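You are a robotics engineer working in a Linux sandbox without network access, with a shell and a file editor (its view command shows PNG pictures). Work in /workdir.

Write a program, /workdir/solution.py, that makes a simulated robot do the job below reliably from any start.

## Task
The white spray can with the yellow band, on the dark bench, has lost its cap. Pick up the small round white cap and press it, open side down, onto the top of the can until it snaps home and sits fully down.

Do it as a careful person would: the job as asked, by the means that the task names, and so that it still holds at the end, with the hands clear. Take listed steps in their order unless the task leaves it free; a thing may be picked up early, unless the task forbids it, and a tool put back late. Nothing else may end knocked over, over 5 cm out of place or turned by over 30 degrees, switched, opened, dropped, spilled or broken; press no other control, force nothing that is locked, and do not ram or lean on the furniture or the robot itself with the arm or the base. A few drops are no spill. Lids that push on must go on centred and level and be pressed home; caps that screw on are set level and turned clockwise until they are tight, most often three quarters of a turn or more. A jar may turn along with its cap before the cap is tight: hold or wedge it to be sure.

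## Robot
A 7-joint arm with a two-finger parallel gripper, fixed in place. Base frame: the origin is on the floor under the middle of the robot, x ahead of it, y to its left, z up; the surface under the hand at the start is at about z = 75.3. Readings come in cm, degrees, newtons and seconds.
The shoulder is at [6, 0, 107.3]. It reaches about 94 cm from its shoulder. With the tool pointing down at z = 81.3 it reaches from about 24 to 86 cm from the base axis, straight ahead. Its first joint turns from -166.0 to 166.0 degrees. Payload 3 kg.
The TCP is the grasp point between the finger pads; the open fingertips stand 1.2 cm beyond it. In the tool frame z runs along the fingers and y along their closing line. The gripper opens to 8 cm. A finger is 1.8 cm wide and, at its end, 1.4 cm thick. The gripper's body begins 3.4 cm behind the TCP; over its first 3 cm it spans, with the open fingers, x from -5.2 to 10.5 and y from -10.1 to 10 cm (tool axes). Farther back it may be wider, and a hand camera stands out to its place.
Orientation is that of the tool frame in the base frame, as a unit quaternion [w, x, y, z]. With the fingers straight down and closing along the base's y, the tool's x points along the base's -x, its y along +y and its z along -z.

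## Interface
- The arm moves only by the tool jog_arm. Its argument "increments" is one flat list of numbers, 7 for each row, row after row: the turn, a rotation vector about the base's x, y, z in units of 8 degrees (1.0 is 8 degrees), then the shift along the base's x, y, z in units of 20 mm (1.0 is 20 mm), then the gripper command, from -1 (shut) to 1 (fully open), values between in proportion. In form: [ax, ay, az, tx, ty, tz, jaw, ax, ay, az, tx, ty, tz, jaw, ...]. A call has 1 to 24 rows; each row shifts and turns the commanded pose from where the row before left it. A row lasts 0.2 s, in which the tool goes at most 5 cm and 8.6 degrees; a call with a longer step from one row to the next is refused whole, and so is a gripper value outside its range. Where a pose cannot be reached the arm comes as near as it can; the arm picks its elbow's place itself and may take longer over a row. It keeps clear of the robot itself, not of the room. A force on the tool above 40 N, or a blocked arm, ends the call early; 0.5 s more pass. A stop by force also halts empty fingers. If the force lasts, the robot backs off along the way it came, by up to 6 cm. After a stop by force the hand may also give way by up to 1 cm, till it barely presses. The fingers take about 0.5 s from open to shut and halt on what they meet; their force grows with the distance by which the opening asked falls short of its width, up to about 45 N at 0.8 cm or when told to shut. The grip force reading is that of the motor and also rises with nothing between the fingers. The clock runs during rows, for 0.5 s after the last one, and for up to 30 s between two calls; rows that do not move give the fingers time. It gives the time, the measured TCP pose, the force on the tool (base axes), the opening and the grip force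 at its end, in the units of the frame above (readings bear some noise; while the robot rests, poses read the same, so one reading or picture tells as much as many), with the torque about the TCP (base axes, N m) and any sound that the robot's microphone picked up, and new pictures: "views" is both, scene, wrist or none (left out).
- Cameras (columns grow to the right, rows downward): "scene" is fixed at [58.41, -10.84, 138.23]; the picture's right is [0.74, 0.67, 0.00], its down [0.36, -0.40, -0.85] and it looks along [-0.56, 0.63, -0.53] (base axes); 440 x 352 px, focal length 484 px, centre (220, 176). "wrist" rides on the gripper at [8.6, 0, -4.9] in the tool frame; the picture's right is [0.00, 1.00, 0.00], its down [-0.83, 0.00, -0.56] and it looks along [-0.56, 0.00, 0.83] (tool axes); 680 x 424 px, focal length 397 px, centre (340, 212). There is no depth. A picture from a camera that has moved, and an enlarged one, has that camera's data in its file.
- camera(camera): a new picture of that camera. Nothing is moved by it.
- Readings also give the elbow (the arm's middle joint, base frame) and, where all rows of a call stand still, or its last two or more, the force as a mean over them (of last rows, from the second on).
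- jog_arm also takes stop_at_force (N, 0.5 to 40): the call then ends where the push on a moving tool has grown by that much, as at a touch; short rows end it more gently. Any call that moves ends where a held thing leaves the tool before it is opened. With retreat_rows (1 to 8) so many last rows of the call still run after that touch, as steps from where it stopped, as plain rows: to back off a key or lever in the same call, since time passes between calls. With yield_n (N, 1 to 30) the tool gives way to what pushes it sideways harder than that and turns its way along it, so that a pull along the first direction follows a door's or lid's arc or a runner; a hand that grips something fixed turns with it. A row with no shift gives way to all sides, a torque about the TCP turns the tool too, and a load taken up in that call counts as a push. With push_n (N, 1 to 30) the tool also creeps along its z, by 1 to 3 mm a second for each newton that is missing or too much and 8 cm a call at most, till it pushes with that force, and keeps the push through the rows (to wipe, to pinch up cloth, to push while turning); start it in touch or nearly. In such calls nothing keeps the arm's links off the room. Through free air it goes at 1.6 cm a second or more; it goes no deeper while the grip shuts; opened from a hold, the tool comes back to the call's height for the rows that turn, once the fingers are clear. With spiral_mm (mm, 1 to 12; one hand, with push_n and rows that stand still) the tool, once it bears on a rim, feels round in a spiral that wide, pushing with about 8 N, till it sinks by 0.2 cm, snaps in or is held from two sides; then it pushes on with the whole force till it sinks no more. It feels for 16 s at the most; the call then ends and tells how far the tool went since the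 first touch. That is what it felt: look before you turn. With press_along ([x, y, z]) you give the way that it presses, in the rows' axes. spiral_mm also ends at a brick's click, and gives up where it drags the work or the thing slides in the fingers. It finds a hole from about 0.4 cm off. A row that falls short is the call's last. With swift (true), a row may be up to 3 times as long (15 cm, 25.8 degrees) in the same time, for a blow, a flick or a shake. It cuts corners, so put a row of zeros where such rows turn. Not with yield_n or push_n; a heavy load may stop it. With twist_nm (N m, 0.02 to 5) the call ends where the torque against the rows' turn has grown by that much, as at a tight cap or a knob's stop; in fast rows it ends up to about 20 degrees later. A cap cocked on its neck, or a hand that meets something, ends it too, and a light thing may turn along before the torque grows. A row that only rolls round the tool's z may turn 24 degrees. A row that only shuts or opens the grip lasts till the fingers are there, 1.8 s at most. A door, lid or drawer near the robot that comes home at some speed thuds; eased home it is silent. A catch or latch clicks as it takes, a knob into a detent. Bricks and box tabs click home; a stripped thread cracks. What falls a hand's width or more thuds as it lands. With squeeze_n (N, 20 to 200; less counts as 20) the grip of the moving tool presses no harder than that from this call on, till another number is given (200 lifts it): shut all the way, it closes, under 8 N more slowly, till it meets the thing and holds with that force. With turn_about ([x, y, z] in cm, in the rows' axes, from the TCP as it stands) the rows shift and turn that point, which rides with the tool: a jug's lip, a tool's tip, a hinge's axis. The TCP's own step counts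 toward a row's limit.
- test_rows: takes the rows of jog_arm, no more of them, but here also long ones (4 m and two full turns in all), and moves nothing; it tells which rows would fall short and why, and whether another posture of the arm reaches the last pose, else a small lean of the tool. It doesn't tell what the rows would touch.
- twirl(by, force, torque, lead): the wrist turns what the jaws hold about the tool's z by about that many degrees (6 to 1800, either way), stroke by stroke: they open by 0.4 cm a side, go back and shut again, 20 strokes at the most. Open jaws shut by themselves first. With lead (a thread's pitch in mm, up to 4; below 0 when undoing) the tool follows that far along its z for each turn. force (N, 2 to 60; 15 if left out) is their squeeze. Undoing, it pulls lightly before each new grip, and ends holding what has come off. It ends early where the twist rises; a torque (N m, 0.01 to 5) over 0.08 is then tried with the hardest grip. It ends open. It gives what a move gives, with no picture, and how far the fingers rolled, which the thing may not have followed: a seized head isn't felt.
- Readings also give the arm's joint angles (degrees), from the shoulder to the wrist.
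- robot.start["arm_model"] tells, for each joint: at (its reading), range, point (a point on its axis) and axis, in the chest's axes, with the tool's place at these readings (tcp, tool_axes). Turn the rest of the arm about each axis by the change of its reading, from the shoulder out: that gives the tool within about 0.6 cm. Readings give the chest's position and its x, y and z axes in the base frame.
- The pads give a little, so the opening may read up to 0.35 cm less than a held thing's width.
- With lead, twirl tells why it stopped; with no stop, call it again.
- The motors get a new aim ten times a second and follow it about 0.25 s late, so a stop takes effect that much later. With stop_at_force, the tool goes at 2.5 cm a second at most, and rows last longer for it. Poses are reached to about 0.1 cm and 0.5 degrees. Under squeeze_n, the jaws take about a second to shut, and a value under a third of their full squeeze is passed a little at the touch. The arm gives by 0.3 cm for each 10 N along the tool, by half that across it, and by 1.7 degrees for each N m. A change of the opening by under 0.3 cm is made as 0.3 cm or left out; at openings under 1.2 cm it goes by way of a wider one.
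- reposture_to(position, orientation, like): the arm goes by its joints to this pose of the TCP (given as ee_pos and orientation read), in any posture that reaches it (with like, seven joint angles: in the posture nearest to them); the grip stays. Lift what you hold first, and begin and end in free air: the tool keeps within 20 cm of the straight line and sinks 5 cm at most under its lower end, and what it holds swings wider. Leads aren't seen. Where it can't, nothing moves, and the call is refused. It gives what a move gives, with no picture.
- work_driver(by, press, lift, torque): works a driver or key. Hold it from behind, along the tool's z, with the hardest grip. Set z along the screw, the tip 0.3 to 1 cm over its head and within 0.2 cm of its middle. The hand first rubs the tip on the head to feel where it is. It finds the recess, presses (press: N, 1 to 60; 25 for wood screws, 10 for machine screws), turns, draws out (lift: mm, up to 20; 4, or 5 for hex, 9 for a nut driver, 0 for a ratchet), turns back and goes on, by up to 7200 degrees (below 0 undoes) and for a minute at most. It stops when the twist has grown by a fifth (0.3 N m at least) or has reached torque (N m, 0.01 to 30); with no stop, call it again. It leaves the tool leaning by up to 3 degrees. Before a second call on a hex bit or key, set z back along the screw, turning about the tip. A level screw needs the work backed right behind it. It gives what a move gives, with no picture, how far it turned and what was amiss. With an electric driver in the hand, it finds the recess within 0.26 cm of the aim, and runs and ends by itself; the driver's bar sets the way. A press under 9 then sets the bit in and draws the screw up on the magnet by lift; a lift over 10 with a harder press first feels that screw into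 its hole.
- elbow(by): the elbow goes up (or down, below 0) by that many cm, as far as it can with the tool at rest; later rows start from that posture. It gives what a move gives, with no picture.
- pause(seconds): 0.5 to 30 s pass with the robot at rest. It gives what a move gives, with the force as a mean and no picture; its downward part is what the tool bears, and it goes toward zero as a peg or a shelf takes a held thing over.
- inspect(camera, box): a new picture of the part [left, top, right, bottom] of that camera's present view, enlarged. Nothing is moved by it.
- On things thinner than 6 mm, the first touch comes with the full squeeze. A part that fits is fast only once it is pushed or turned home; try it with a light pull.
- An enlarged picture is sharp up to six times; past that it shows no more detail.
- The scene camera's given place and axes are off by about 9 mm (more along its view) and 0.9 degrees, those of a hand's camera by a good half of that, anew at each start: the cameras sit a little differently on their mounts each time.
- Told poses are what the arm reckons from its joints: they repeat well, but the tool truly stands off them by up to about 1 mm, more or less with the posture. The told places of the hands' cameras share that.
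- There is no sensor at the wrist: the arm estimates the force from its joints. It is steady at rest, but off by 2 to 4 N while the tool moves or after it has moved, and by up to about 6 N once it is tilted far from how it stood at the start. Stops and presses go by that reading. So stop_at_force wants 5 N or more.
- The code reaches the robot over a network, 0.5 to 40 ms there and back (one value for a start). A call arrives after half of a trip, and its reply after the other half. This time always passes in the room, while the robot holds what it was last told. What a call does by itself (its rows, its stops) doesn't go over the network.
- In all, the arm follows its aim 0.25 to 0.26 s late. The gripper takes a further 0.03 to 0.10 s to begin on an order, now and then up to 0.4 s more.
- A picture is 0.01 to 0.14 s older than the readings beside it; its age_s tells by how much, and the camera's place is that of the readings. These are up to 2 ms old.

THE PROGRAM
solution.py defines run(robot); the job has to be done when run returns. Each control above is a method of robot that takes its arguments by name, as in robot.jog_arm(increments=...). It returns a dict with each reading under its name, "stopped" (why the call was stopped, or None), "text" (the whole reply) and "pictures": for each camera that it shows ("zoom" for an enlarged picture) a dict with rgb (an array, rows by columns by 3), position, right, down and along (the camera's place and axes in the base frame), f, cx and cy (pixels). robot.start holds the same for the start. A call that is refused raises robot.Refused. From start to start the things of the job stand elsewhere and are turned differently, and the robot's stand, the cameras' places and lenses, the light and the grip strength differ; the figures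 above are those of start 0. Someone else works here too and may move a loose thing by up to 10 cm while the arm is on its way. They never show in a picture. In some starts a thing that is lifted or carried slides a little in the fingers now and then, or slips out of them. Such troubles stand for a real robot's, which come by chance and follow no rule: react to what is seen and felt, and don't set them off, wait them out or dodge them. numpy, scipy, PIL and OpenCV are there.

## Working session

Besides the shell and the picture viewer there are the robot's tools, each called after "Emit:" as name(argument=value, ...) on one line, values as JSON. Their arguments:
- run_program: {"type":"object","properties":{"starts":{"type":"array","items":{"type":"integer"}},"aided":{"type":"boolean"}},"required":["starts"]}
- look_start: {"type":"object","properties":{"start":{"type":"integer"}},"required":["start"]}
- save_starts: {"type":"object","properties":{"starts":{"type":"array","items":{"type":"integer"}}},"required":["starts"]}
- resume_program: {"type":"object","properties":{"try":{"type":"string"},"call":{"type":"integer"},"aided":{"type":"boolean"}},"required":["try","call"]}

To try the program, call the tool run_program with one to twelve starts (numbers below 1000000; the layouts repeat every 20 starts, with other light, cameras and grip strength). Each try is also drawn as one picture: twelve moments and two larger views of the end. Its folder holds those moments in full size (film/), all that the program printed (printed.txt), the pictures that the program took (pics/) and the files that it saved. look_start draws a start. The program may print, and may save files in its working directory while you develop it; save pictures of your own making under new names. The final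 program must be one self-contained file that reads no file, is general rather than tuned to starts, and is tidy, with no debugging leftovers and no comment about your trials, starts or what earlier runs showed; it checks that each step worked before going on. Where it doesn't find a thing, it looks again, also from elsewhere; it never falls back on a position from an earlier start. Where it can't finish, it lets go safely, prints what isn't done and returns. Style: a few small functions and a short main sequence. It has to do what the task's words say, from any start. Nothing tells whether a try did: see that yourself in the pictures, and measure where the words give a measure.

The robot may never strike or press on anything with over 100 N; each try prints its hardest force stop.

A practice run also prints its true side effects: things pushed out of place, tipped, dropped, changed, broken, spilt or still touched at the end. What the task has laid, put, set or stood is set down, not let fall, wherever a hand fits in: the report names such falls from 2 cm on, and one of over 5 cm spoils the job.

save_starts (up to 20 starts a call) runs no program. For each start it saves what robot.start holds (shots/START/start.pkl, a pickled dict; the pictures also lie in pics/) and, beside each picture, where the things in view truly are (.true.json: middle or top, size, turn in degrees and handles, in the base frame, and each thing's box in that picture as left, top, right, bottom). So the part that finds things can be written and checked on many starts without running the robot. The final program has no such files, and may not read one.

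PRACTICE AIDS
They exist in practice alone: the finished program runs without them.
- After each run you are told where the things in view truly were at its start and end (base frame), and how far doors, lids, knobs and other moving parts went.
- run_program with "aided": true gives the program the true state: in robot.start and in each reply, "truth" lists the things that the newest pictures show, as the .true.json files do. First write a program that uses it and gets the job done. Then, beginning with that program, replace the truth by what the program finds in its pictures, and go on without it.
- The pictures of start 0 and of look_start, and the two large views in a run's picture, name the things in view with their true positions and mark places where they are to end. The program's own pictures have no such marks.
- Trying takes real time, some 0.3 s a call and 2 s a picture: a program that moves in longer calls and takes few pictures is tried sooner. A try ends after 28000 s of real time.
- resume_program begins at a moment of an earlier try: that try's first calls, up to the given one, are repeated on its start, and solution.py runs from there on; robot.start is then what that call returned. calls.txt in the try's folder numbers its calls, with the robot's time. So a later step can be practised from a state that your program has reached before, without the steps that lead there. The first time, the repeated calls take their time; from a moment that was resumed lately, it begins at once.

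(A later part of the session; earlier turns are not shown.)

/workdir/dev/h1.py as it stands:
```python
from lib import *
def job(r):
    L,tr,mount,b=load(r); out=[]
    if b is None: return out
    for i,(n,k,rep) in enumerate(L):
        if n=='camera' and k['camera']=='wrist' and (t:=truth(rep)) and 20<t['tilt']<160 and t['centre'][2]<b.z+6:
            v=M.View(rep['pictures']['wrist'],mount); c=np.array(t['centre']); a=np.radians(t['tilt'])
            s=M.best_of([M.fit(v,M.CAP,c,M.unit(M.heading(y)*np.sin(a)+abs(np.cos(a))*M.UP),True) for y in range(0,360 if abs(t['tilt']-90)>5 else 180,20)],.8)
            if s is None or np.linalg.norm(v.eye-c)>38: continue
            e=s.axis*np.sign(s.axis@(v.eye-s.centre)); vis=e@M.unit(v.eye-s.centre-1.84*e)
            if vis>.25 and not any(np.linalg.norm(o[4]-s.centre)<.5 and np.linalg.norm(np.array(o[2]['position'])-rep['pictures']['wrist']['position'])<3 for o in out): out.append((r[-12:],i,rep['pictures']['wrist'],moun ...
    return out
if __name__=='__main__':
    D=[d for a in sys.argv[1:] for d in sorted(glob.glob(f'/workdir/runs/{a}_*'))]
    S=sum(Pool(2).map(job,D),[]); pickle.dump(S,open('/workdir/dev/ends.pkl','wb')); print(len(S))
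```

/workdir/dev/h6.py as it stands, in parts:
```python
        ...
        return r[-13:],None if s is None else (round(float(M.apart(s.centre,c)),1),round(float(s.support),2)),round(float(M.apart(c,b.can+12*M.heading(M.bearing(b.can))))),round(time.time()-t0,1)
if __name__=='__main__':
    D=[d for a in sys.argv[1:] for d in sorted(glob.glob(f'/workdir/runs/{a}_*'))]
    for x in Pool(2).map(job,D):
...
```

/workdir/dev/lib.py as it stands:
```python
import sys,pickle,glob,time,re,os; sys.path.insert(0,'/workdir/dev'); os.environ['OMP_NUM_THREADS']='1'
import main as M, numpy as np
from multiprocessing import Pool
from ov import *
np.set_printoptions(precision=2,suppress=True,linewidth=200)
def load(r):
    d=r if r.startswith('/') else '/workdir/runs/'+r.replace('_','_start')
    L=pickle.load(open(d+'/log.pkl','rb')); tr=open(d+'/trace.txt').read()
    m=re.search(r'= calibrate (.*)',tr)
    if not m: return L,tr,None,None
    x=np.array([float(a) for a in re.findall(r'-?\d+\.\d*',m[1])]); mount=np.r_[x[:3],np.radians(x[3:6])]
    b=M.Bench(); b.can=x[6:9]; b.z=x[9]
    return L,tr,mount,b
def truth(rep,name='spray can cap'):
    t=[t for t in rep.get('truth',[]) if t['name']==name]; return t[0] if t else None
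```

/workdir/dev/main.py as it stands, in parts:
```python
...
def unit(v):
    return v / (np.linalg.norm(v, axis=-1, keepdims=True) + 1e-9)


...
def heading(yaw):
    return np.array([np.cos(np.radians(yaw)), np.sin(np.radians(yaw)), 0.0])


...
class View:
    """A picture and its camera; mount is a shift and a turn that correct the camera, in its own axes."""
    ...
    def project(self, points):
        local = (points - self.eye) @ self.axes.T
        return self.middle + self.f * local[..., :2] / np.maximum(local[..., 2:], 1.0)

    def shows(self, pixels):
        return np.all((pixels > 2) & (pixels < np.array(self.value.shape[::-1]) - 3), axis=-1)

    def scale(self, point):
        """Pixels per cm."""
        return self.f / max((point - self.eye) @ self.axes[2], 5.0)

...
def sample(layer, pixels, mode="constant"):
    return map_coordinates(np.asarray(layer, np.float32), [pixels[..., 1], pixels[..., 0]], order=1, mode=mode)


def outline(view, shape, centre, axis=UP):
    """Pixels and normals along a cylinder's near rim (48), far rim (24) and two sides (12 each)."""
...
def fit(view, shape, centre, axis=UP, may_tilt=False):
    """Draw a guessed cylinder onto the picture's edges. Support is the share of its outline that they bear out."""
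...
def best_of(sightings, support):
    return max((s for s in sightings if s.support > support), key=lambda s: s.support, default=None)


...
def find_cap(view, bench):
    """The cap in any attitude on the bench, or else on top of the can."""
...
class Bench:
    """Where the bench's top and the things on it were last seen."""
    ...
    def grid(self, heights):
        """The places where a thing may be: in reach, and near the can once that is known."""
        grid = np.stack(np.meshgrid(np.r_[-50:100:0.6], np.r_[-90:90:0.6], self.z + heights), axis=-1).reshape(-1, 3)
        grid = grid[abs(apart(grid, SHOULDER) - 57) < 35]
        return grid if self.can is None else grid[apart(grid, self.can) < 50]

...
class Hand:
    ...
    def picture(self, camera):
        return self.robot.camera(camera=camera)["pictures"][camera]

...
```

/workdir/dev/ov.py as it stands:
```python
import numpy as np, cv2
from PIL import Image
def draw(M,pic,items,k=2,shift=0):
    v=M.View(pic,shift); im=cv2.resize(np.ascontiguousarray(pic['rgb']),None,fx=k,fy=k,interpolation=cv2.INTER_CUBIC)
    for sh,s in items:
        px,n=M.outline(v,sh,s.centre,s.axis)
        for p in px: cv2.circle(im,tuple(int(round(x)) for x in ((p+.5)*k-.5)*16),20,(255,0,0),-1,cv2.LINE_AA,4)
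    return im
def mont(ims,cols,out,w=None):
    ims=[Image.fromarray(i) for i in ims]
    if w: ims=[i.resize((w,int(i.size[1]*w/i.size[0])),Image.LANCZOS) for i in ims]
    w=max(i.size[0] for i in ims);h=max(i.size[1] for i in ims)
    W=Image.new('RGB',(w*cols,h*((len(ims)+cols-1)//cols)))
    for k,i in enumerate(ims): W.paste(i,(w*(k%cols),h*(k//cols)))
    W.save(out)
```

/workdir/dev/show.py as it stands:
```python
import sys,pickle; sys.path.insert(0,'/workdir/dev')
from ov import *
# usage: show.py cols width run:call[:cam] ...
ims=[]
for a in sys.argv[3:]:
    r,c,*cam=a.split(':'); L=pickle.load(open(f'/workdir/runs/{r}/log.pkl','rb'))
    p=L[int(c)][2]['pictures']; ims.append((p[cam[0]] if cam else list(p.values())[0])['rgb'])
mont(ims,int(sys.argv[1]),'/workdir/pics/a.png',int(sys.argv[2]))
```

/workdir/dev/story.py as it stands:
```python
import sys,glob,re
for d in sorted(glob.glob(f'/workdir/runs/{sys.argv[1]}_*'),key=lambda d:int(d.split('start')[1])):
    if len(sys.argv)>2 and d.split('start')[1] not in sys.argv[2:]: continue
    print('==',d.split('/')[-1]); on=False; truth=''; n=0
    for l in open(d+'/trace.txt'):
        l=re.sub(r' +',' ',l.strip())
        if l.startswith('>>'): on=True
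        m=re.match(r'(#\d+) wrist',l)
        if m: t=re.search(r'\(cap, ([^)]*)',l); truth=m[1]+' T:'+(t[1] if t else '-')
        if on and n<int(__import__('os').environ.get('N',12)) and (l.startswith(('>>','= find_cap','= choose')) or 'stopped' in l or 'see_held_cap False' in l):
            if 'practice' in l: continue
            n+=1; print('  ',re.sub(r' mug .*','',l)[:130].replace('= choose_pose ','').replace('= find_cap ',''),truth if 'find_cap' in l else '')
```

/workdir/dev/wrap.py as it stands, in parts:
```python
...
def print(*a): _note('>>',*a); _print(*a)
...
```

Emit:
run_program(starts=[40,42,43,45,46,50], aided=true)

```text
start 40: the program ran to its end; ended at 74 s after 68 calls; force stops 0; side effects: spray can/cap tipped; picture: runs/021_start40/film.png
truly, at the start (base frame, cm): spray can middle [23.3, 34.7, 83.0], turned 58.0 degrees
truly, at the end (base frame, cm): spray can middle [23.3, 34.7, 83.0], turned 58.0 degrees; spray can cap middle [36.2, 76.3, 78.3], turned -44.0 degrees; counting tray middle [26.1, 67.6, 77.1], turned 48.0 degrees; mug middle [49.1, 74.0, 80.1], turned 48.0 degrees; cotton rag middle [39.6, 55.7, 75.4], its own corners [[42.6, 43.4, 75.4], [51.9, 58.6, 75.4], [36.6, 67.7, 75.4], [27.5, 52.8, 75.4]], 100% lying open; piercing punch middle [16.3, 99.9, 87.2], turned 40.0 degrees
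Setback: practice drop.
Setback: there is no room to grasp the cap.
Setback: there is no room to grasp the cap.
Setback: there is no room to grasp the cap.
Setback: there is no room to grasp the cap.
Setback: there is no room to grasp the cap.
Setback: there is no room to grasp the cap.
Not done: the cap has not snapped home on the can.

start 42: the program ran to its end; ended at 74 s after 60 calls; force stops 0; side effects: none; picture: runs/021_start42/film.png
truly, at the start (base frame, cm): spray can middle [19.6, 33.3, 83.7], turned -139.0 degrees; cotton rag middle [41.1, 49.8, 76.0], its own corners [[43.4, 37.4, 76.0], [53.5, 52.1, 76.0], [38.7, 62.0, 76.0], [28.9, 47.6, 76.0]], 100% lying open; spray can cap middle [28.3, 62.5, 78.2], turned 45.0 degrees
truly, at the end (base frame, cm): spray can middle [19.6, 33.3, 83.7], turned -139.0 degrees; spray can cap middle [19.6, 33.3, 91.1], turned 32.0 degrees; cotton rag middle [41.1, 49.8, 76.0], its own corners [[43.4, 37.4, 76.0], [53.5, 52.1, 76.0], [38.7, 62.0, 76.0], [28.9, 47.6, 76.0]], 100% lying open; counting tray middle [28.3, 62.5, 77.7], turned 45.0 degrees
Setback: practice drop.
Done: the cap has snapped home and sits fully down on the can.

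start 43: the program ran to its end; ended at 189 s after 159 calls; force stops 0; side effects: spray can/cap tipped; picture: runs/021_start43/film.png
truly, at the start (base frame, cm): spray can middle [16.2, 53.1, 83.0], turned 42.0 degrees
truly, at the end (base frame, cm): spray can middle [16.2, 53.1, 83.0], turned 42.0 degrees; spray can cap middle [25.0, 39.6, 77.2], turned -119.0 degrees; cotton rag middle [41.0, 56.1, 75.4], its own corners [[42.8, 43.7, 75.4], [53.5, 57.9, 75.4], [39.2, 68.4, 75.4], [28.8, 54.4, 75.4]], 100% lying open; counting tray middle [28.8, 69.3, 77.1], turned 43.0 degrees; mug middle [52.3, 73.4, 80.1], turned 43.0 degrees
Setback: practice drop.
Setback: a pose was out of reach.
Setback: the cap is nowhere to be seen.
Setback: the cap is nowhere to be seen.
Setback: the cap is nowhere to be seen.
Setback: the cap is nowhere to be seen.
Setback: the cap is nowhere to be seen.
Not done: a pose was out of reach.

start 45: the program ran to its end; ended at 136 s after 100 calls; force stops 0; side effects: none; picture: runs/021_start45/film.png
truly, at the start (base frame, cm): spray can middle [41.7, -5.8, 82.5], turned -75.0 degrees; cotton rag middle [62.9, 6.0, 74.9], its own corners [[55.7, -4.3, 74.9], [73.2, -1.1, 74.9], [69.8, 16.3, 74.9], [52.7, 13.1, 74.9]], 100% lying open
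truly, at the end (base frame, cm): spray can middle [41.7, -5.8, 82.5], turned -75.0 degrees; spray can cap middle [41.7, -5.8, 89.9], turned 24.0 degrees; cotton rag middle [62.9, 6.0, 74.9], its own corners [[55.7, -4.3, 74.9], [73.2, -1.1, 74.9], [69.8, 16.3, 74.9], [52.7, 13.1, 74.9]], 100% lying open; counting tray middle [62.8, 24.1, 76.5], turned 0.0 degrees
Setback: the cap slipped out of the fingers.
Setback: the cap slipped out of the fingers.
Setback: the cap slipped out of the fingers.
Done: the cap has snapped home and sits fully down on the can.

start 46: the program ran to its end; ended at 479 s after 329 calls; force stops 0; side effects: spray can/cap tipped; picture: runs/021_start46/film.png
truly, at the start (base frame, cm): spray can middle [38.7, 25.8, 82.3], turned 152.0 degrees; spray can cap middle [62.7, 32.8, 76.8], turned 0.0 degrees; piercing punch middle [35.5, 62.1, 86.5], turned 156.0 degrees; counting tray middle [62.7, 32.8, 76.3], turned 0.0 degrees; piercing punch middle [44.3, 61.9, 86.5], turned 0.0 degrees; piercing punch middle [26.8, 61.4, 86.5], turned -5.0 degrees; cotton rag middle [62.7, 14.8, 74.7], its own corners [[55.5, 4.4, 74.7], [73.0, 7.6, 74.7], [69.7, 25.1, 74.7], [52.5, 21.9, 74.7]], 100% lying open; piercing punch middle [53.5, 62.1, 86.5], turned -41.0 degrees
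truly, at the end (base frame, cm): spray can middle [38.7, 25.8, 82.3], turned 152.0 degrees; spray can cap middle [47.1, 9.4, 77.5], turned 112.0 degrees; cotton rag middle [62.6, 14.8, 74.6], its own corners [[55.3, 4.6, 74.7], [72.9, 7.5, 74.7], [69.8, 25.0, 74.7], [52.5, 21.7, 74.7]], 100% lying open
Setback: practice drop.
Setback: the cap is not where it was seen.
Setback: the cap is not where it was seen.
Setback: the cap is nowhere to be seen.
Setback: the cap is not where it was seen.
Setback: the cap is nowhere to be seen.
Setback: the cap is nowhere to be seen.
Not done: the cap has not snapped home on the can.

start 50: the program ran to its end; ended at 554 s after 353 calls; force stops 0; side effects: spray can/cap tipped; spray can/cap on the floor; picture: runs/021_start50/film.png
truly, at the start (base frame, cm): spray can middle [38.6, 15.1, 82.1], turned 48.0 degrees; cotton rag middle [64.1, 11.4, 74.4], its own corners [[57.1, 0.9, 74.4], [74.6, 4.3, 74.4], [71.0, 21.8, 74.4], [53.8, 18.3, 74.4]], 100% lying open; spray can cap middle [63.8, 29.4, 76.6], turned 1.0 degrees; counting tray middle [63.8, 29.4, 76.1], turned 1.0 degrees
truly, at the end (base frame, cm): spray can middle [38.6, 15.1, 82.1], turned 48.0 degrees
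Setback: practice drop.
Setback: the cap is nowhere to be seen.
Setback: the cap is nowhere to be seen.
Setback: the cap is nowhere to be seen.
Setback: the cap is nowhere to be seen.
Setback: the cap is nowhere to be seen.
Setback: the cap is nowhere to be seen.
Not done: the cap has not snapped home on the can.
```

```bash
cd /workdir; N=14 python3 dev/story.py 021
```

```text
== 021_start40
   [36.16 76.23 78.4 ] [-0.69 -0.72 -0.02] 1.00 #30 T:36.2, 76.3, 78.3, 90
   [36.19 76.24 78.42] [-0.69 -0.72 -0.01] 0.98 #33 T:36.2, 76.3, 78.3, 90
   look at the cap [ 30.82 69.01 100.75] yaw 53 lean -0 room 10.00 
   [36.15 76.29 78.43] [-0.69 -0.72 -0.01] 0.98 #36 T:36.2, 76.3, 78.3, 90
   >> Setback: there is no room to grasp the cap. 
   [36.17 76.24 78.43] [-0.69 -0.72 -0.01] 0.98 #39 T:36.2, 76.3, 78.3, 90
   look at the cap [ 29.12 70.65 100.75] yaw 38 lean -0 room 10.00 
   [36.11 76.27 78.45] [-0.69 -0.72 -0.01] 1.00 #42 T:36.2, 76.3, 78.3, 90
   >> Setback: there is no room to grasp the cap. 
   [36.19 76.2 78.51] [-0.69 -0.72 -0.01] 0.98 #45 T:36.2, 76.3, 78.3, 90
   look at the cap [ 32.87 67.83 100.75] yaw 68 lean -0 room 10.00 
   [36.18 76.23 78.46] [0.69 0.72 0.01] 0.98 #48 T:36.2, 76.3, 78.3, 90
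   >> Setback: there is no room to grasp the cap. 
   [36.16 76.19 78.48] [-0.69 -0.72 -0.01] 0.99 #51 T:36.2, 76.3, 78.3, 90
== 021_start42
   [28.98 66.74 78.31] [0. 0. 1.] 1.00 #30 T:29.0, 66.9, 78.2, 0
   [28.99 66.86 78.26] [-0. 0. 1.] 0.99 #33 T:29.0, 66.9, 78.2, 0
   grasp the cap [28.99 66.86 80.72] yaw 71 lean -0 room 0.10 
   [19.61 33.21 91.12] [0. 0. 1.] 0.99 #60 T:19.6, 33.3, 91.1, 0
   >> Done: the cap has snapped home and sits fully down on the can. 
== 021_start43
   [29.75 73.57 77.71] [-0.02 -0.05 -1. ] 0.97 #30 T:-
   [29.74 73.66 77.67] [-0.02 -0.05 -1. ] 0.96 #33 T:-
   grasp the cap [29.74 73.66 80.13] yaw 72 lean -0 room 0.10 
   set the cap down [25.09 39.5 79.5 ] yaw -266 lean -3 room 5.16 
   #46 jog [6] t=73.3 p=[25.0, 39.39, 79.68] F=[-0.4, -0.3, 1.6] w=5.81 {stopped: stopped in row 11: the force on the tool changed by 
   [24.9 39.47 77.31] [-0.03 -0.05 -1. ] 0.94 #51 T:25.0, 39.6, 77.2, 180
   grasp the cap [24.9 39.47 78.11] yaw 57 lean -30 room 2.04 
   >> Setback: a pose was out of reach. 
   [28.32 40.64 78.11] [ 0.04 0.04 -1. ] 0.91 #56 T:25.0, 39.6, 77.2, 180
   [29.58 40.74 78.86] [0.59 0. 0.81] 0.85 #56 T:25.0, 39.6, 77.2, 180
   [29.59 40.74 78.85] [0.59 0.01 0.81] 0.83 #56 T:25.0, 39.6, 77.2, 180
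   [29.57 40.73 78.87] [0.59 0. 0.81] 0.84 #56 T:25.0, 39.6, 77.2, 180
   [29.57 40.73 78.87] [0.59 0. 0.81] 0.85 #56 T:25.0, 39.6, 77.2, 180
   [28.37 40.64 78.16] [ 0.05 0.04 -1. ] 0.91 #56 T:25.0, 39.6, 77.2, 180
== 021_start45
   >> Setback: the cap slipped out of the fingers. 
   [62.16 25.15 77.15] [0.01 0. 1. ] 1.00 #35 T:62.3, 25.2, 77.1, 0
   grasp the cap [62.16 25.15 77.95] yaw 62 lean -0 room 0.88 
   #43 jog [] t=59.1 p=[62.15, 25.2, 90.73] F=[-2.6, -0.7, 0.5] w=3.24 {stopped: stopped in row 5: the held thing left the tool; the  
   >> Setback: the cap slipped out of the fingers. 
   [62.22 25.13 77.15] [0.01 0. 1. ] 0.98 #48 T:62.3, 25.1, 77.1, 0
   grasp the cap [62.22 25.13 77.95] yaw 62 lean -0 room 0.88 
   #56 jog [] t=82.3 p=[62.13, 25.12, 94.48] F=[-1.3, -2.8, -0.1] w=3.28 {stopped: stopped in row 6: the held thing left the tool; th 
   >> Setback: the cap slipped out of the fingers. 
   [67.26 21.93 77.18] [ 0.01 -0. 1. ] 0.99 #61 T:67.4, 21.9, 77.1, 0
   [67.28 21.93 77.15] [ 0.01 -0. 1. ] 0.99 #64 T:67.4, 21.9, 77.1, 0
   grasp the cap [67.28 21.93 79.57] yaw 5 lean -0 room 0.10 
   [ 72.99 -42.41 78.61] [0.67 0.74 0.01] 0.88 #90 T:41.7, -5.8, 89.9, 0
   [ 88.71 -21.88 77.16] [-0.34 0.94 -0.03] 0.66 #93 T:41.7, -5.8, 89.9, 0
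== 021_start46
   [62.94 35.12 78.09] [-1. -0. -0.01] 0.98 #30 T:63.0, 35.2, 77.9, 90
   look at the cap [ 53.94 34.86 100.04] yaw 2 lean -0 room 10.00 
   [62.94 35.21 78.04] [-1. 0. -0.03] 0.94 #33 T:63.0, 35.2, 77.9, 90
   grasp the cap [62.94 35.21 79.34] yaw -0 lean -0 room 0.10 
   set the cap down [54.47 15.04 78.36] yaw -38 lean 60 room 4.45 
   #46 jog [6] t=67.5 p=[54.37, 15.01, 78.42] F=[-2.1, -3.7, 0.0] w=5.73 {stopped: stopped in row 12: the force on the tool changed b 
   [55.44 15.36 75.64] [-0.07 -0.01 -1. ] 0.93 #51 T:55.0, 15.2, 76.6, 180
   grasp the cap [55.44 15.36 76.44] yaw 10 lean -30 room 1.96 
   >> Setback: the cap is not where it was seen. 
   [55.36 15.34 75.52] [-0.07 -0.01 -1. ] 0.92 #60 T:55.0, 15.2, 76.6, 180
   grasp the cap [55.36 15.34 76.32] yaw -5 lean -30 room 1.22 
   >> Setback: the cap is not where it was seen. 
   [55.38 15.36 75.49] [-0.07 -0.01 -1. ] 0.86 #69 T:55.0, 15.2, 76.6, 180
   grasp the cap [55.38 15.36 76.29] yaw 25 lean -30 room 2.38 
== 021_start50
   None #33 T:-
   [ 62.56 -24.5 77.07] [ 1. -0. -0.05] 0.78 #33 T:-
   [76.26 31.42 77. ] [-0.52 -0.01 -0.86] 0.89 #37 T:-
   None #40 T:-
   [ 40.69 -13.95 75.22] [0.38 0.72 0.58] 0.83 #40 T:-
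   None #44 T:-
   [ 40.83 -13.48 75.6 ] [0.35 0.74 0.57] 0.79 #44 T:-
   None #48 T:-
   [ 41.31 -11.92 76.74] [0.36 0.73 0.58] 0.78 #48 T:-
   None #52 T:-
   [ 24.51 -32.33 77.58] [0.29 0.81 0.51] 0.77 #52 T:-
   None #56 T:-
   [ 40.3 -15.44 74.1 ] [0.37 0.71 0.6 ] 0.78 #56 T:-
   [77.9 35.89 77.69] [-0.27 0.96 -0.03] 0.85 #60 T:-
```

```bash
cd /workdir; sed -n '/^#51 /,/^#60 /p' runs/021_start43/trace.txt | cut -c1-330; python3 - <<'E'
import pickle
L=pickle.load(open('/workdir/runs/021_start43/log.pkl','rb'))
for i in range(40,57):
    if 'joint angles' in L[i][2]: print(i,L[i][0],L[i][2]['ee_pos'],L[i][2]['joint angles'])
print(L[55][2]['text'][:400]);print(L[57][2]['text'][:400])
E
python3 dev/show.py 3 600 021_start40:36 021_start46:51 021_start46:56
```

```text
#51 wrist [(can, 16.2, 53.1, 83.0, 0), (cap, 25.0, 39.6, 77.2, 180), (ray, 28.8, 69.3, 77.1, 0)]
  = find_cap [24.9  39.47 77.31] [-0.03 -0.05 -1.  ] 0.94
  = find_can [15.86 53.1  81.76] [0. 0. 1.] 0.81
  = find_tray_rim None
#52 test every row is in reach
  = choose_pose grasp the cap [24.9  39.47 78.11] yaw 57 lean -30 room 2.04 mug [51.51 72.64 79.88]
#53 jog [30] t=81.6 p=[22.87, 35.03, 100.75] F=[-0.6, 0.4, 1.4] w=7.03 
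#54 jog [] t=82.9 p=[24.94, 39.49, 95.82] F=[-2.3, -1.4, 0.7] w=7.03 
#55 jog [10] t=88.5 p=[24.97, 39.43, 83.06] F=[-1.6, -0.5, 0.3] w=7.03 
#56 wrist [(can, 16.2, 53.1, 83.0, 0), (cap, 25.0, 39.6, 77.2, 180), (ray, 28.8, 69.3, 77.1, 0)]
#57 jog [8] t=92.0 p=[24.94, 39.56, 79.95] F=[-2.0, -0.5, 1.2] w=7.03 {out of reach, approached as far as the arm can: row 15 (row 15: joint 6 at its end (1 is at the shoulder); short by 0.}
>> Setback: a pose was out of reach.
#58 test would fall short: row 1, 2, 3 (row 1: the arm can't take that pose from this posture; short by 9.1 cm and 0.0 degrees; another posture of the arm reaches the last pose)
#59 scene [(can, 16.2, 53.1, 83.0, 0), (cap, 25.0, 39.6, 77.2, 180), (ray, 28.8, 69.3, 77.1, 0)]
  = find_cap [28.32 40.64 78.11] [ 0.04  0.04 -1.  ] 0.91
#60 test would fall short: row 1, 2, 3 (row 1: the arm can't take that pose from this posture; short by 9.1 cm and 0.0 degrees; another posture of the arm reaches the last pose)
40 jog_arm [29.76, 73.6, 80.06] [60.8, 64.0, 19.0, 60.3, -20.0, 58.5, 8.0]
43 jog_arm [29.7, 73.58, 96.7] [60.2, 51.5, 21.1, 58.0, -17.1, 73.1, 6.7]
44 jog_arm [25.02, 39.32, 96.66] [37.2, -12.1, 27.2, 148.5, 10.8, 40.5, -38.7]
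45 jog_arm [25.04, 39.35, 80.84] [40.2, 15.4, 20.2, 149.7, -15.2, 14.0, -20.2]
46 jog_arm [25.0, 39.39, 79.68] [41.8, 17.6, 18.2, 149.1, -17.4, 12.5, -18.6]
47 jog_arm [25.0, 39.39, 79.68] [41.8, 17.6, 18.2, 149.1, -17.4, 12.5, -18.5]
48 jog_arm [24.97, 39.38, 100.86] [35.7, -17.4, 28.1, 145.8, 13.0, 48.0, -40.3]
50 jog_arm [22.87, 35.04, 100.76] [33.0, -26.7, 31.5, 152.2, 17.0, 52.2, -13.3]
53 jog_arm [22.87, 35.03, 100.75] [33.0, -26.7, 31.5, 152.2, 17.1, 52.2, -13.2]
54 jog_arm [24.94, 39.49, 95.82] [37.2, -13.9, 36.4, 164.2, 29.8, -1.9, -11.7]
55 jog_arm [24.97, 39.43, 83.06] [40.4, 21.3, 32.9, 159.7, 33.1, -32.6, -21.8]
time: 88.5
ee_pos: [24.97, 39.43, 83.06]
orientation: [0.227, -0.46, 0.85, 0.124]
contact_force: [-1.6, -0.5, 0.3]
ft_torque: [-0.04, -0.22, -0.12]
width: 7.03
gripper_force: 0.0
joint angles: [40.4, 21.3, 32.9, 159.7, 33.1, -32.6, -21.8]
elbow: [16.81, 14.99, 134.22]
joints allow a turn about the tool's z of: [140.0, -260.0]
chest position: [-0.0, 0.01, 107.31]
chest axes: [[1.0, 0.0, 0.0], [0.0,
time: 92.0
ee_pos: [24.94, 39.56, 79.95]
orientation: [0.225, -0.46, 0.851, 0.119]
contact_force: [-2.0, -0.5, 1.2]
ft_torque: [-0.09, -0.21, -0.1]
width: 7.03
gripper_force: 0.1
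joint angles: [82.1, 25.4, -14.6, 159.6, 1.3, -33.0, 12.4]
elbow: [10.9, 20.28, 132.4]
out of reach, approached as far as the arm can: row 15 (row 15: joint 6 at its end (1 is at the shoulder); short by 0.3 cm and 0.0 deg
```

View /workdir/pics/a.png

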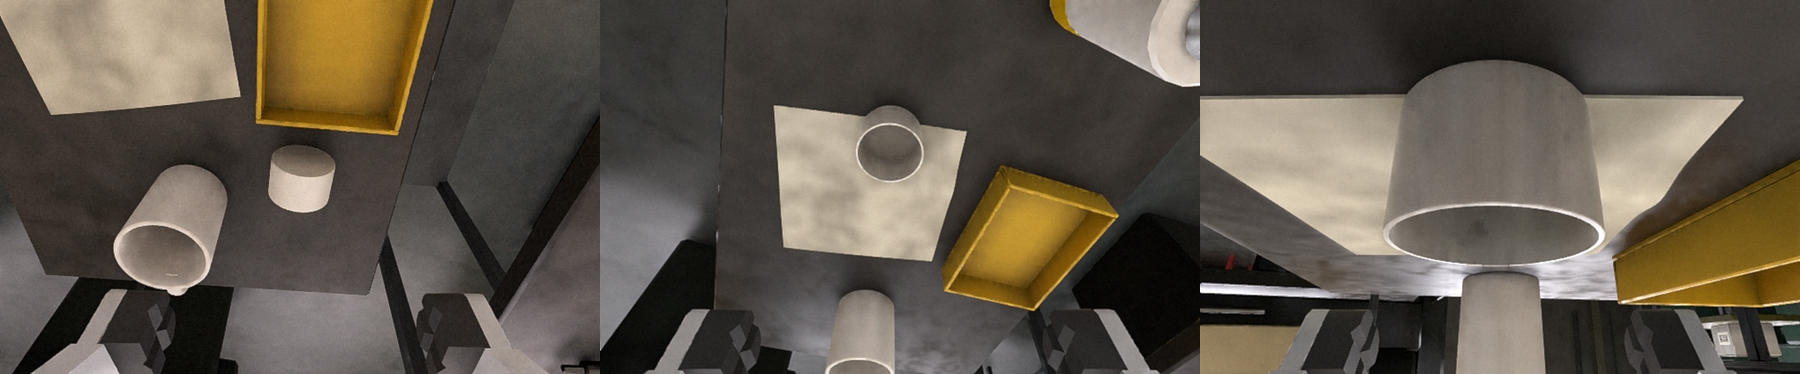

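```bash
cd /workdir/dev; python3 h1.py 021; cat > h2.py <<'E'
from lib import *
S=pickle.load(open('/workdir/dev/ends.pkl','rb'))
def feats(v,c,e):
    toward=M.unit((v.eye-c)-((v.eye-c)@e)*e); s2=np.cross(e,toward)
    a=np.radians(np.r_[75:130:3,-75:-130:-3]); sp=np.cos(a)[:,None]*toward+np.sin(a)[:,None]*s2
    rr=np.linspace(2.2,2.9,15)
    P=np.log(M.sample(v.rgb[...,2],v.project(c+1.84*e+rr[:,None,None]*sp),'nearest')+1)
    rise=(P-np.minimum.accumulate(P,axis=0)).max(0)
    return np.median(rise),np.median(P[8:].max(0)-P[:5].mean(0))
R=[]
for r,i,p,m,c,e,vis in S:
    v=M.View(p,m)
    f=feats(v,c,e); mm=v.project(c); h=4.6*v.scale(c)
    im=np.array(Image.fromarray(p['rgb']).crop((mm[0]-h,mm[1]-h,mm[0]+h,mm[1]+h)).resize((170,170),Image.LANCZOS))
    cv2.putText(im,r[-2:]+f':{i} '+' '.join(f'{x:.2f}' for x in f),(2,14),0,.5,(0,255,0),1); R.append((f[1],im))
mont([x[1] for x in sorted(R,key=lambda x:x[0])],10,'/workdir/pics/a.png')
E
python3 h2.py
```

```text
11
```

View /workdir/pics/a.png

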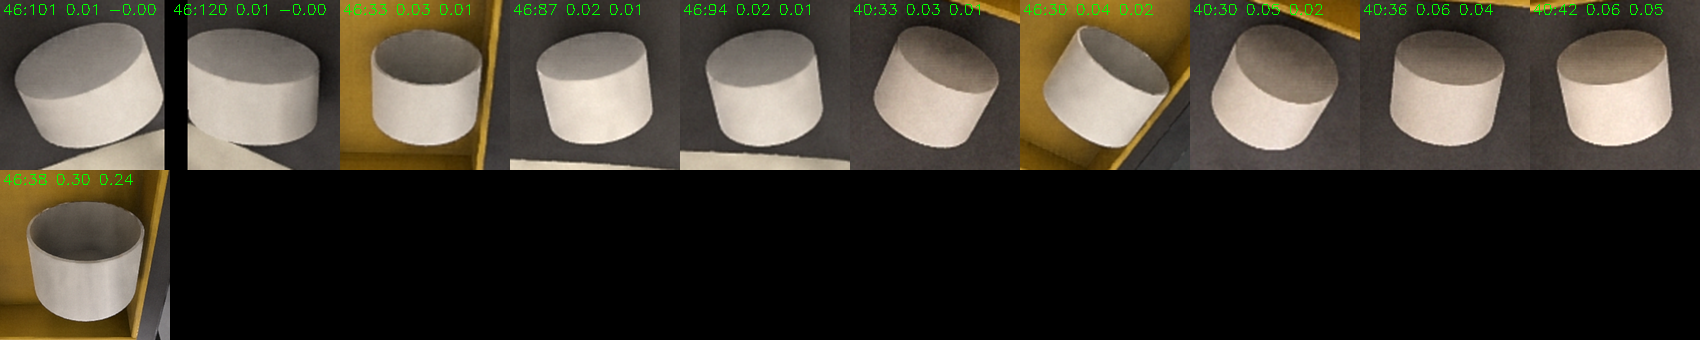

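```bash
cd /workdir; sed -n '/^#69 /,/^#135 /p' runs/021_start46/trace.txt | grep -v 'test every\|find_can\|tray_rim' | sed 's/(can[^)]*), //; s/, (ray[^)]*)//; s/  */ /g; s/ mug .*//' | cut -c1-150
```

```text
#69 wrist [(cap, 55.0, 15.2, 76.6, 180)]
 = find_cap [55.38 15.36 75.49] [-0.07 -0.01 -1. ] 0.86
 = choose_pose grasp the cap [55.38 15.36 76.29] yaw 25 lean -30 room 2.38
#71 jog [30] t=107.5 p=[50.6, 13.94, 100.04] F=[-0.1, 0.6, -0.6] w=6.98 
#72 jog [] t=109.0 p=[55.42, 15.49, 95.1] F=[0.5, -1.4, -0.2] w=6.98 
#73 jog [10] t=114.9 p=[55.39, 15.52, 81.3] F=[-0.6, -2.0, -0.3] w=6.98 
#74 wrist [(cap, 55.0, 15.2, 76.6, 180)]
#75 jog [8] t=119.8 p=[55.42, 15.49, 76.27] F=[0.8, -1.7, 1.1] w=6.98 
#76 jog [30] t=121.5 p=[55.41, 15.49, 76.28] F=[0.7, -1.6, 0.7] w=5.79 
 = choose_pose set the cap down [46.53 9.74 77.65] yaw 22 lean 60 room 3.21
#79 jog [] t=124.1 p=[55.38, 15.42, 84.01] F=[0.7, -1.4, -2.0] w=5.79 
#80 jog [] t=127.5 p=[46.55, 9.82, 84.07] F=[-0.1, 1.5, 2.3] w=5.79 
#81 jog [10] t=130.0 p=[46.49, 9.76, 79.11] F=[-1.6, -0.2, 3.2] w=5.79 
#82 jog [6] t=133.7 p=[46.52, 9.84, 77.07] F=[-0.9, 0.5, 3.4] w=5.79 {stopped: stopped in row 16: the force on the tool changed by as much as was ask}
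#83 jog [30] t=135.0 p=[46.52, 9.84, 77.07] F=[-0.8, 0.6, 3.1] w=7.99 
#84 jog [] t=137.2 p=[46.51, 9.78, 100.05] F=[-1.9, 0.5, 0.4] w=7.99 
#86 jog [] t=139.3 p=[41.42, 8.44, 100.02] F=[0.1, -0.1, -0.8] w=7.99 
#87 wrist [(cap, 47.1, 9.4, 77.5, 90)]
 = find_cap [75.53 34.32 77.89] [-0.68 -0.52 0.51] 0.70
#89 jog [] t=144.7 p=[70.59, 31.88, 99.98] F=[-0.7, -0.2, -1.1] w=7.99 
#90 wrist [(ray, 62.7, 32.7, 76.3, 0), (cap, 47.1, 9.4, 77.5, 90)]
 = find_cap None
#91 scene [(ray, 62.7, 32.7, 76.3, 0), (cap, 47.1, 9.4, 77.5, 90)]
 = find_cap [49. 8.75 78.43] [-0.93 -0.38 -0.01] 0.80
#93 jog [] t=149.7 p=[38.06, 7.62, 99.97] F=[0.5, 1.1, -1.2] w=7.99 
#94 wrist [(cap, 47.1, 9.4, 77.5, 90)]
 = find_cap [47.67 9.54 76.95] [0.27 0.22 0.94] 0.67
#96 jog [] t=152.7 p=[42.83, 8.38, 99.98] F=[-1.1, 0.0, 0.7] w=7.99 
#97 wrist [(cap, 47.1, 9.4, 77.5, 90)]
 = find_cap None
#98 scene [(cap, 47.1, 9.4, 77.5, 90)]
 = find_cap [20.32 37. 74.93] [ 0.84 0.18 -0.52] 0.83
#100 jog [] t=159.2 p=[37.57, -9.46, 99.98] F=[0.0, 0.6, -0.4] w=7.99 
#101 wrist [(cap, 47.1, 9.4, 77.5, 90)]
 = find_cap [47.06 9.28 77.6 ] [-0.93 -0.37 -0.01] 0.99
#103 jog [] t=162.2 p=[42.19, 8.2, 100.04] F=[-0.1, -0.5, -1.8] w=7.99 
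#104 wrist [(cap, 47.1, 9.4, 77.5, 90)]
 = find_cap None
#105 scene [(cap, 47.1, 9.4, 77.5, 90)]
 = find_cap [22.1 33.18 78.54] [ 0.83 0.19 -0.53] 0.75
#107 jog [] t=168.9 p=[59.91, -11.06, 99.95] F=[-1.3, 1.4, -0.6] w=7.99 
#108 wrist [(cap, 47.1, 9.4, 77.5, 90)]
 = find_cap None
#109 scene []
 = find_cap None
#111 jog [] t=176.6 p=[71.2, 15.52, 100.06] F=[-1.8, -0.2, -0.4] w=7.99 
#112 wrist [(ray, 62.7, 32.7, 76.3, 0)]
 = find_cap None
#113 scene [(ray, 62.7, 32.7, 76.3, 0), (cap, 47.1, 9.4, 77.5, 90)]
 = find_cap [49.05 8.67 78.54] [-0.92 -0.38 -0.01] 0.80
#115 jog [] t=181.4 p=[49.11, 34.14, 100.04] F=[0.5, -1.0, -0.1] w=7.99 
#116 wrist [(ray, 62.7, 32.7, 76.3, 0), (cap, 47.1, 9.4, 77.5, 90)]
 = find_cap None
#117 scene [(ray, 62.7, 32.7, 76.3, 0), (cap, 47.1, 9.4, 77.5, 90)]
 = find_cap [43.66 63.88 78.55] [-0.15 0.48 0.86] 0.67
#119 jog [] t=186.0 p=[30.02, 22.65, 99.98] F=[-0.3, 0.2, 0.9] w=7.99 
#120 wrist [(cap, 47.1, 9.4, 77.5, 90)]
 = find_cap [46.98 9.34 77.56] [-0.93 -0.37 -0.01] 0.97
#122 jog [] t=189.4 p=[42.22, 8.12, 100.05] F=[-0.9, 0.7, -1.0] w=7.99 
#123 wrist [(cap, 47.1, 9.4, 77.5, 90)]
 = find_cap [73.3 30.94 79.29] [-0.69 -0.49 0.52] 0.65
#125 jog [] t=194.4 p=[68.83, 28.85, 100.06] F=[-0.8, -0.6, -0.8] w=7.99 
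#126 wrist [(ray, 62.7, 32.7, 76.3, 0), (cap, 47.1, 9.4, 77.5, 90)]
 = find_cap None
#127 scene [(ray, 62.7, 32.7, 76.3, 0), (cap, 47.1, 9.4, 77.5, 90)]
 = find_cap [49.04 8.67 78.55] [-0.93 -0.38 -0.01] 0.80
#129 jog [] t=200.2 p=[20.4, 36.25, 100.02] F=[0.0, -0.5, -0.4] w=7.99 
#130 wrist [(cap, 47.1, 9.4, 77.5, 90)]
 = find_cap [59.13 56.15 77.88] [-0.59 0.81 -0.01] 0.76
#132 jog [] t=204.4 p=[55.63, 52.32, 100.08] F=[0.0, 0.2, -0.8] w=7.99 
#133 wrist [(ray, 62.7, 32.7, 76.3, 0)]
 = find_cap None
#134 scene [(ray, 62.7, 32.7, 76.3, 0)]
 = find_cap [48.99 8.74 78.44] [-0.93 -0.37 -0.01] 0.78
```

```bash
cd /workdir/dev; cat > c1.py <<'E'
from lib import *
def job(r):
    L,tr,mount,b=load(r); out=[]
    if b is None: return out
    m=re.search(r'mug \[([^\]]*)',tr); mug=None if not m else np.array(m[1].split(),float)
    w=8
    for i,(n,k,rep) in enumerate(L):
        w=rep.get('width',w)
        if n=='camera' and k['camera']=='wrist' and w>6.5 and i>12:
            p=rep['pictures']['wrist']; t=truth(rep)
            if p['position'][2]<b.z+27: continue
            c=np.array(t['centre']) if t else np.zeros(3)
            if not any(np.linalg.norm(o['c']-c)<.5 and np.linalg.norm(np.subtract(o['p']['position'],p['position']))<4 for o in out):
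                out.append(dict(r=r[-12:].split('/')[-1],i=i,p=p,m=mount,c=c,tilt=t and t['tilt'],can=b.can,z=b.z,mug=mug))
    return out
if __name__=='__main__':
    D=[d for a in sys.argv[1:] for d in sorted(glob.glob(f'/workdir/runs/{a}_*'))]
    S=sum(Pool(2).map(job,D),[]); pickle.dump(S,open('/workdir/dev/loose.pkl','wb')); print(len(S))
E
cat > c2.py <<'E'
from lib import *
S=pickle.load(open('/workdir/dev/loose.pkl','rb'))
def job(k):
    o=S[k]; b=M.Bench(); b.can,b.z,b.mug=o['can'],o['z'],o['mug']; v=M.View(o['p'],o['m']); t0=time.time()
    s=M.find_cap(v,b); vis=o['c'][2]>60 and v.shows(M.outline(v,M.CAP,o['c'])[0]).all()
    good=s is not None and np.linalg.norm(s.centre-o['c'])<2
    return k,vis,good,s,time.time()-t0,np.linalg.norm(v.eye-o['c'])
if __name__=='__main__':
    R=Pool(2).map(job,range(len(S)))
    print('visible',sum(r[1] for r in R),'found',sum(r[1] and r[2] for r in R),'time',np.mean([r[4] for r in R]))
    print('true support',np.sort([r[3].support for r in R if r[2]])[:20])
    print('false support',np.sort([r[3].support for r in R if not r[2] and r[3]]))
    print('err',np.sort([np.linalg.norm(r[3].centre-S[r[0]]['c']) for r in R if r[2] and r[5]<36])[-12:])
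    for k,vis,good,s,t,d in R:
        if vis and not good: print(S[k]['r'],S[k]['i'],S[k]['tilt'],round(d),s and round(s.support,2),end='; ')
E
python3 c1.py 019 021; python3 c2.py
```

```text
229
visible 87 found 80 time 0.8278259096187275
true support [0.66 0.73 0.81 0.88 0.88 0.9  0.91 0.92 0.93 0.93 0.93 0.93 0.93 0.94 0.94 0.95 0.95 0.96 0.96 0.96]
false support [0.66 0.67 0.67 0.67 0.68 0.68 0.7  0.7  0.71 0.72 0.72 0.72 0.73 0.74 0.74 0.75 0.75 0.75 0.76 0.76 0.77 0.8  0.84 0.85 0.85 0.87 0.87 0.88 0.93 0.95 0.96 0.97]
err [0.29 0.3  0.32 0.33 0.34 0.35 0.35 0.37 0.38 0.53 0.69 1.04]
019_start42 52 180 32 0.76; 019_start42 55 180 30 0.7; 019_start45 81 90 30 0.87; 019_start50 54 119 42 0.72; 019_start50 69 119 28 None; 021_start45 90 0 17 0.88; 021_start46 87 90 31 None; 
```

```bash
cd /workdir/dev; cat >> c2.py <<'E'
    ims=[]
    for k,vis,good,s,t,d in R:
        if not good and (vis or s and s.support>.8):
            o=S[k]; im=draw(M,o['p'],[(M.CAP,s)] if s else [],1,o['m']); cv2.putText(im,f"{o['r']}:{o['i']} {s and round(s.support,2)}",(2,24),0,.9,(0,255,0),2); ims.append(im)
    if ims: mont(ims[:20],5,'/workdir/pics/a.png',380)
E
python3 c2.py >/dev/null
```

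```text
(no output)
```

View /workdir/pics/a.png

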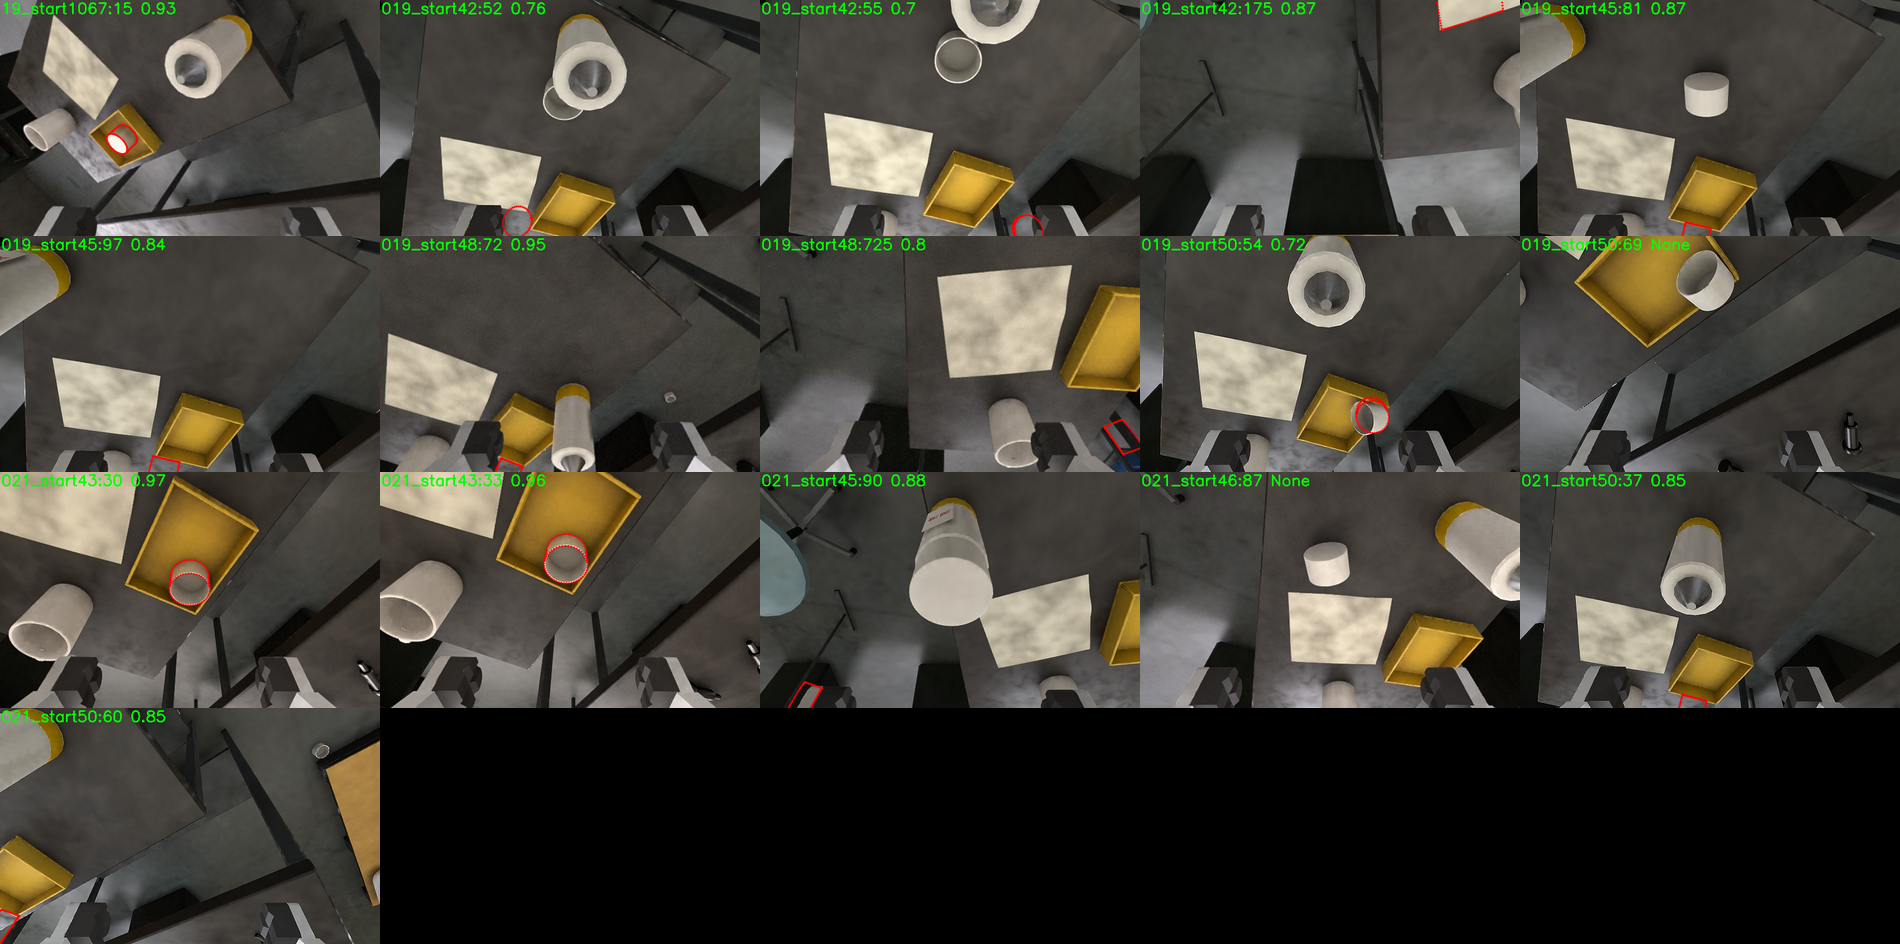

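```bash
cd /workdir/dev; cat > c3.py <<'E'
from lib import *
S=pickle.load(open('/workdir/dev/loose.pkl','rb'))
for o in S:
    if f"{o['r']}:{o['i']}".replace('start','') in sys.argv[1:]:
        b=M.Bench(); b.can,b.z,b.mug=o['can'],o['z'],o['mug']; v=M.View(o['p'],o['m'])
        print(o['r'],o['c'],b.z,'value at centre',M.sample(v.value,v.project(o['c'][None])))
        f=M.fit
        def g(view,sh,c,a=M.UP,may_tilt=False):
            s=f(view,sh,c,a,may_tilt)
            if c[2]<b.z+8: print('  ',c,a,'->',s.centre,s.axis,round(s.support,2))
            return s
        M.fit=g; M.find_cap(v,b); M.fit=f
E
python3 c3.py 021_46:87 019_50:69
```

```text
019_start50 [59.  32.9 78.2] 74.18 value at centre [83.41]
   [58.6  33.6  76.28] [0. 0. 1.] -> [58.61 32.87 78.59] [0.1  0.04 0.99] 0.66
   [58.6  31.2  76.28] [0. 0. 1.] -> [58.64 30.99 77.93] [0.08 0.1  0.99] 0.29
   [70.   21.   76.28] [0. 0. 1.] -> [67.28 21.37 80.92] [0.11 0.14 0.98] 0.36
   [59.2  33.6  77.48] [-0.25 -0.44  0.86] -> [58.91 33.14 79.13] [-0.26 -0.34  0.9 ] 0.73
   [59.2  33.6  77.48] [-0.25  0.44  0.86] -> [59.09 33.15 78.05] [-0.24  0.58  0.78] 0.61
   [58.6  33.6  77.48] [-0.84 -0.18  0.51] -> [58.63 33.21 78.3 ] [-0.84 -0.35  0.42] 0.5
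   [58.6  31.2  77.48] [0.09 0.5  0.86] -> [58.74 31.71 76.87] [0.11 0.34 0.93] 0.44
   [59.2  33.6  77.48] [0.51 0.   0.86] -> [58.96 33.68 77.  ] [0.47 0.01 0.88] 0.59
021_start46 [47.1  9.4 77.5] 74.54 value at centre [241.51]
   [47.8   9.6  76.64] [0. 0. 1.] -> [46.95  9.35 77.46] [0.22 0.09 0.97] 0.51
   [73.   32.4  76.64] [0. 0. 1.] -> [71.94 31.86 77.24] [0.03 0.02 1.  ] 0.46
   [72.4  24.   76.64] [0. 0. 1.] -> [68.97 22.45 79.35] [0.18 0.07 0.98] 0.44
   [47.2   9.   77.84] [-0.48  0.17  0.86] -> [47.1   8.94 78.21] [-0.5   0.19  0.84] 0.51
   [47.2   9.6  77.84] [0.39 0.33 0.86] -> [47.    9.41 78.27] [0.54 0.26 0.8 ] 0.5
   [47.2   9.6  77.84] [-0.43  0.74  0.51] -> [47.05  9.55 77.8 ] [-0.5   0.79  0.36] 0.54
   [46.6  10.2  77.84] [-0.25 -0.44  0.86] -> [46.8   9.83 77.99] [-0.3  -0.36  0.89] 0.56
   [76.   34.8  77.84] [-0.69 -0.5   0.51] -> [75.63 34.36 77.76] [-0.7  -0.52  0.5 ] 0.63
```

```bash
cd /workdir/dev; cat > c4.py <<'E'
from lib import *
S=pickle.load(open('/workdir/dev/loose.pkl','rb')); ims=[]
for o in S:
    if f"{o['r']}:{o['i']}".replace('start','') in ('021_46:87','019_50:69','019_45:81'):
        v=M.View(o['p'],o['m']); c=o['c']; a=np.radians(o['tilt'])
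        s=M.best_of([M.fit(v,M.CAP,c,M.unit(M.heading(y)*np.sin(a)+abs(np.cos(a))*M.UP),True) for y in range(0,360,20)],.5); print(s)
        tone = np.log(v.rgb + 25)
        field = np.sum((cv2.Sobel(tone, -1, 1, 0) + 1j * cv2.Sobel(tone, -1, 0, 1)) ** 2, axis=2); field /= abs(field) + 0.15
        re_,im_=(cv2.GaussianBlur(np.float32(p),(0,0),2.6) for p in (field.real,field.imag))
        px,n=M.outline(v,M.CAP,s.centre,s.axis); w=(n@[1,1j])**2; print(np.mean(M.sample(re_,px)*w.real+M.sample(im_,px)*w.imag))
        b=M.Bench(); b.can,b.z=o['can'],o['z']; g=b.grid(3.3); g=g[M.sample(v.pale,v.project(g))>.5]; print('blur',0.2*v.scale(np.median(g,axis=0)),0.2*v.scale(c))
        x,y=v.project(c).astype(int); y=max(y,70); sl=np.s_[y-70:y+70,x-70:x+70]
        ims+=[o['p']['rgb'][sl],np.uint8(abs(field)[sl][...,None]*[255,255,255])]
mont(ims,6,'/workdir/pics/a.png',250)
E
python3 c4.py
```

```text
Sighting(centre=array([40.93, 14.15, 78.01]), axis=array([0.92, 0.39, 0.01]), support=np.float64(0.9895833333333334))
0.5323658297253563
blur 2.037087423592105 2.6526844641477716
Sighting(centre=array([59.09, 32.91, 78.22]), axis=array([ 0.02, -0.89,  0.46]), support=np.float64(0.96875))
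0.6036539243577229
blur 2.767398361821786 3.034823139979837
Sighting(centre=array([46.96,  9.34, 77.74]), axis=array([0.93, 0.37, 0.01]), support=np.float64(0.9895833333333334))
0.5411093161450548
blur 1.8860175109587816 2.6029256830893286
```

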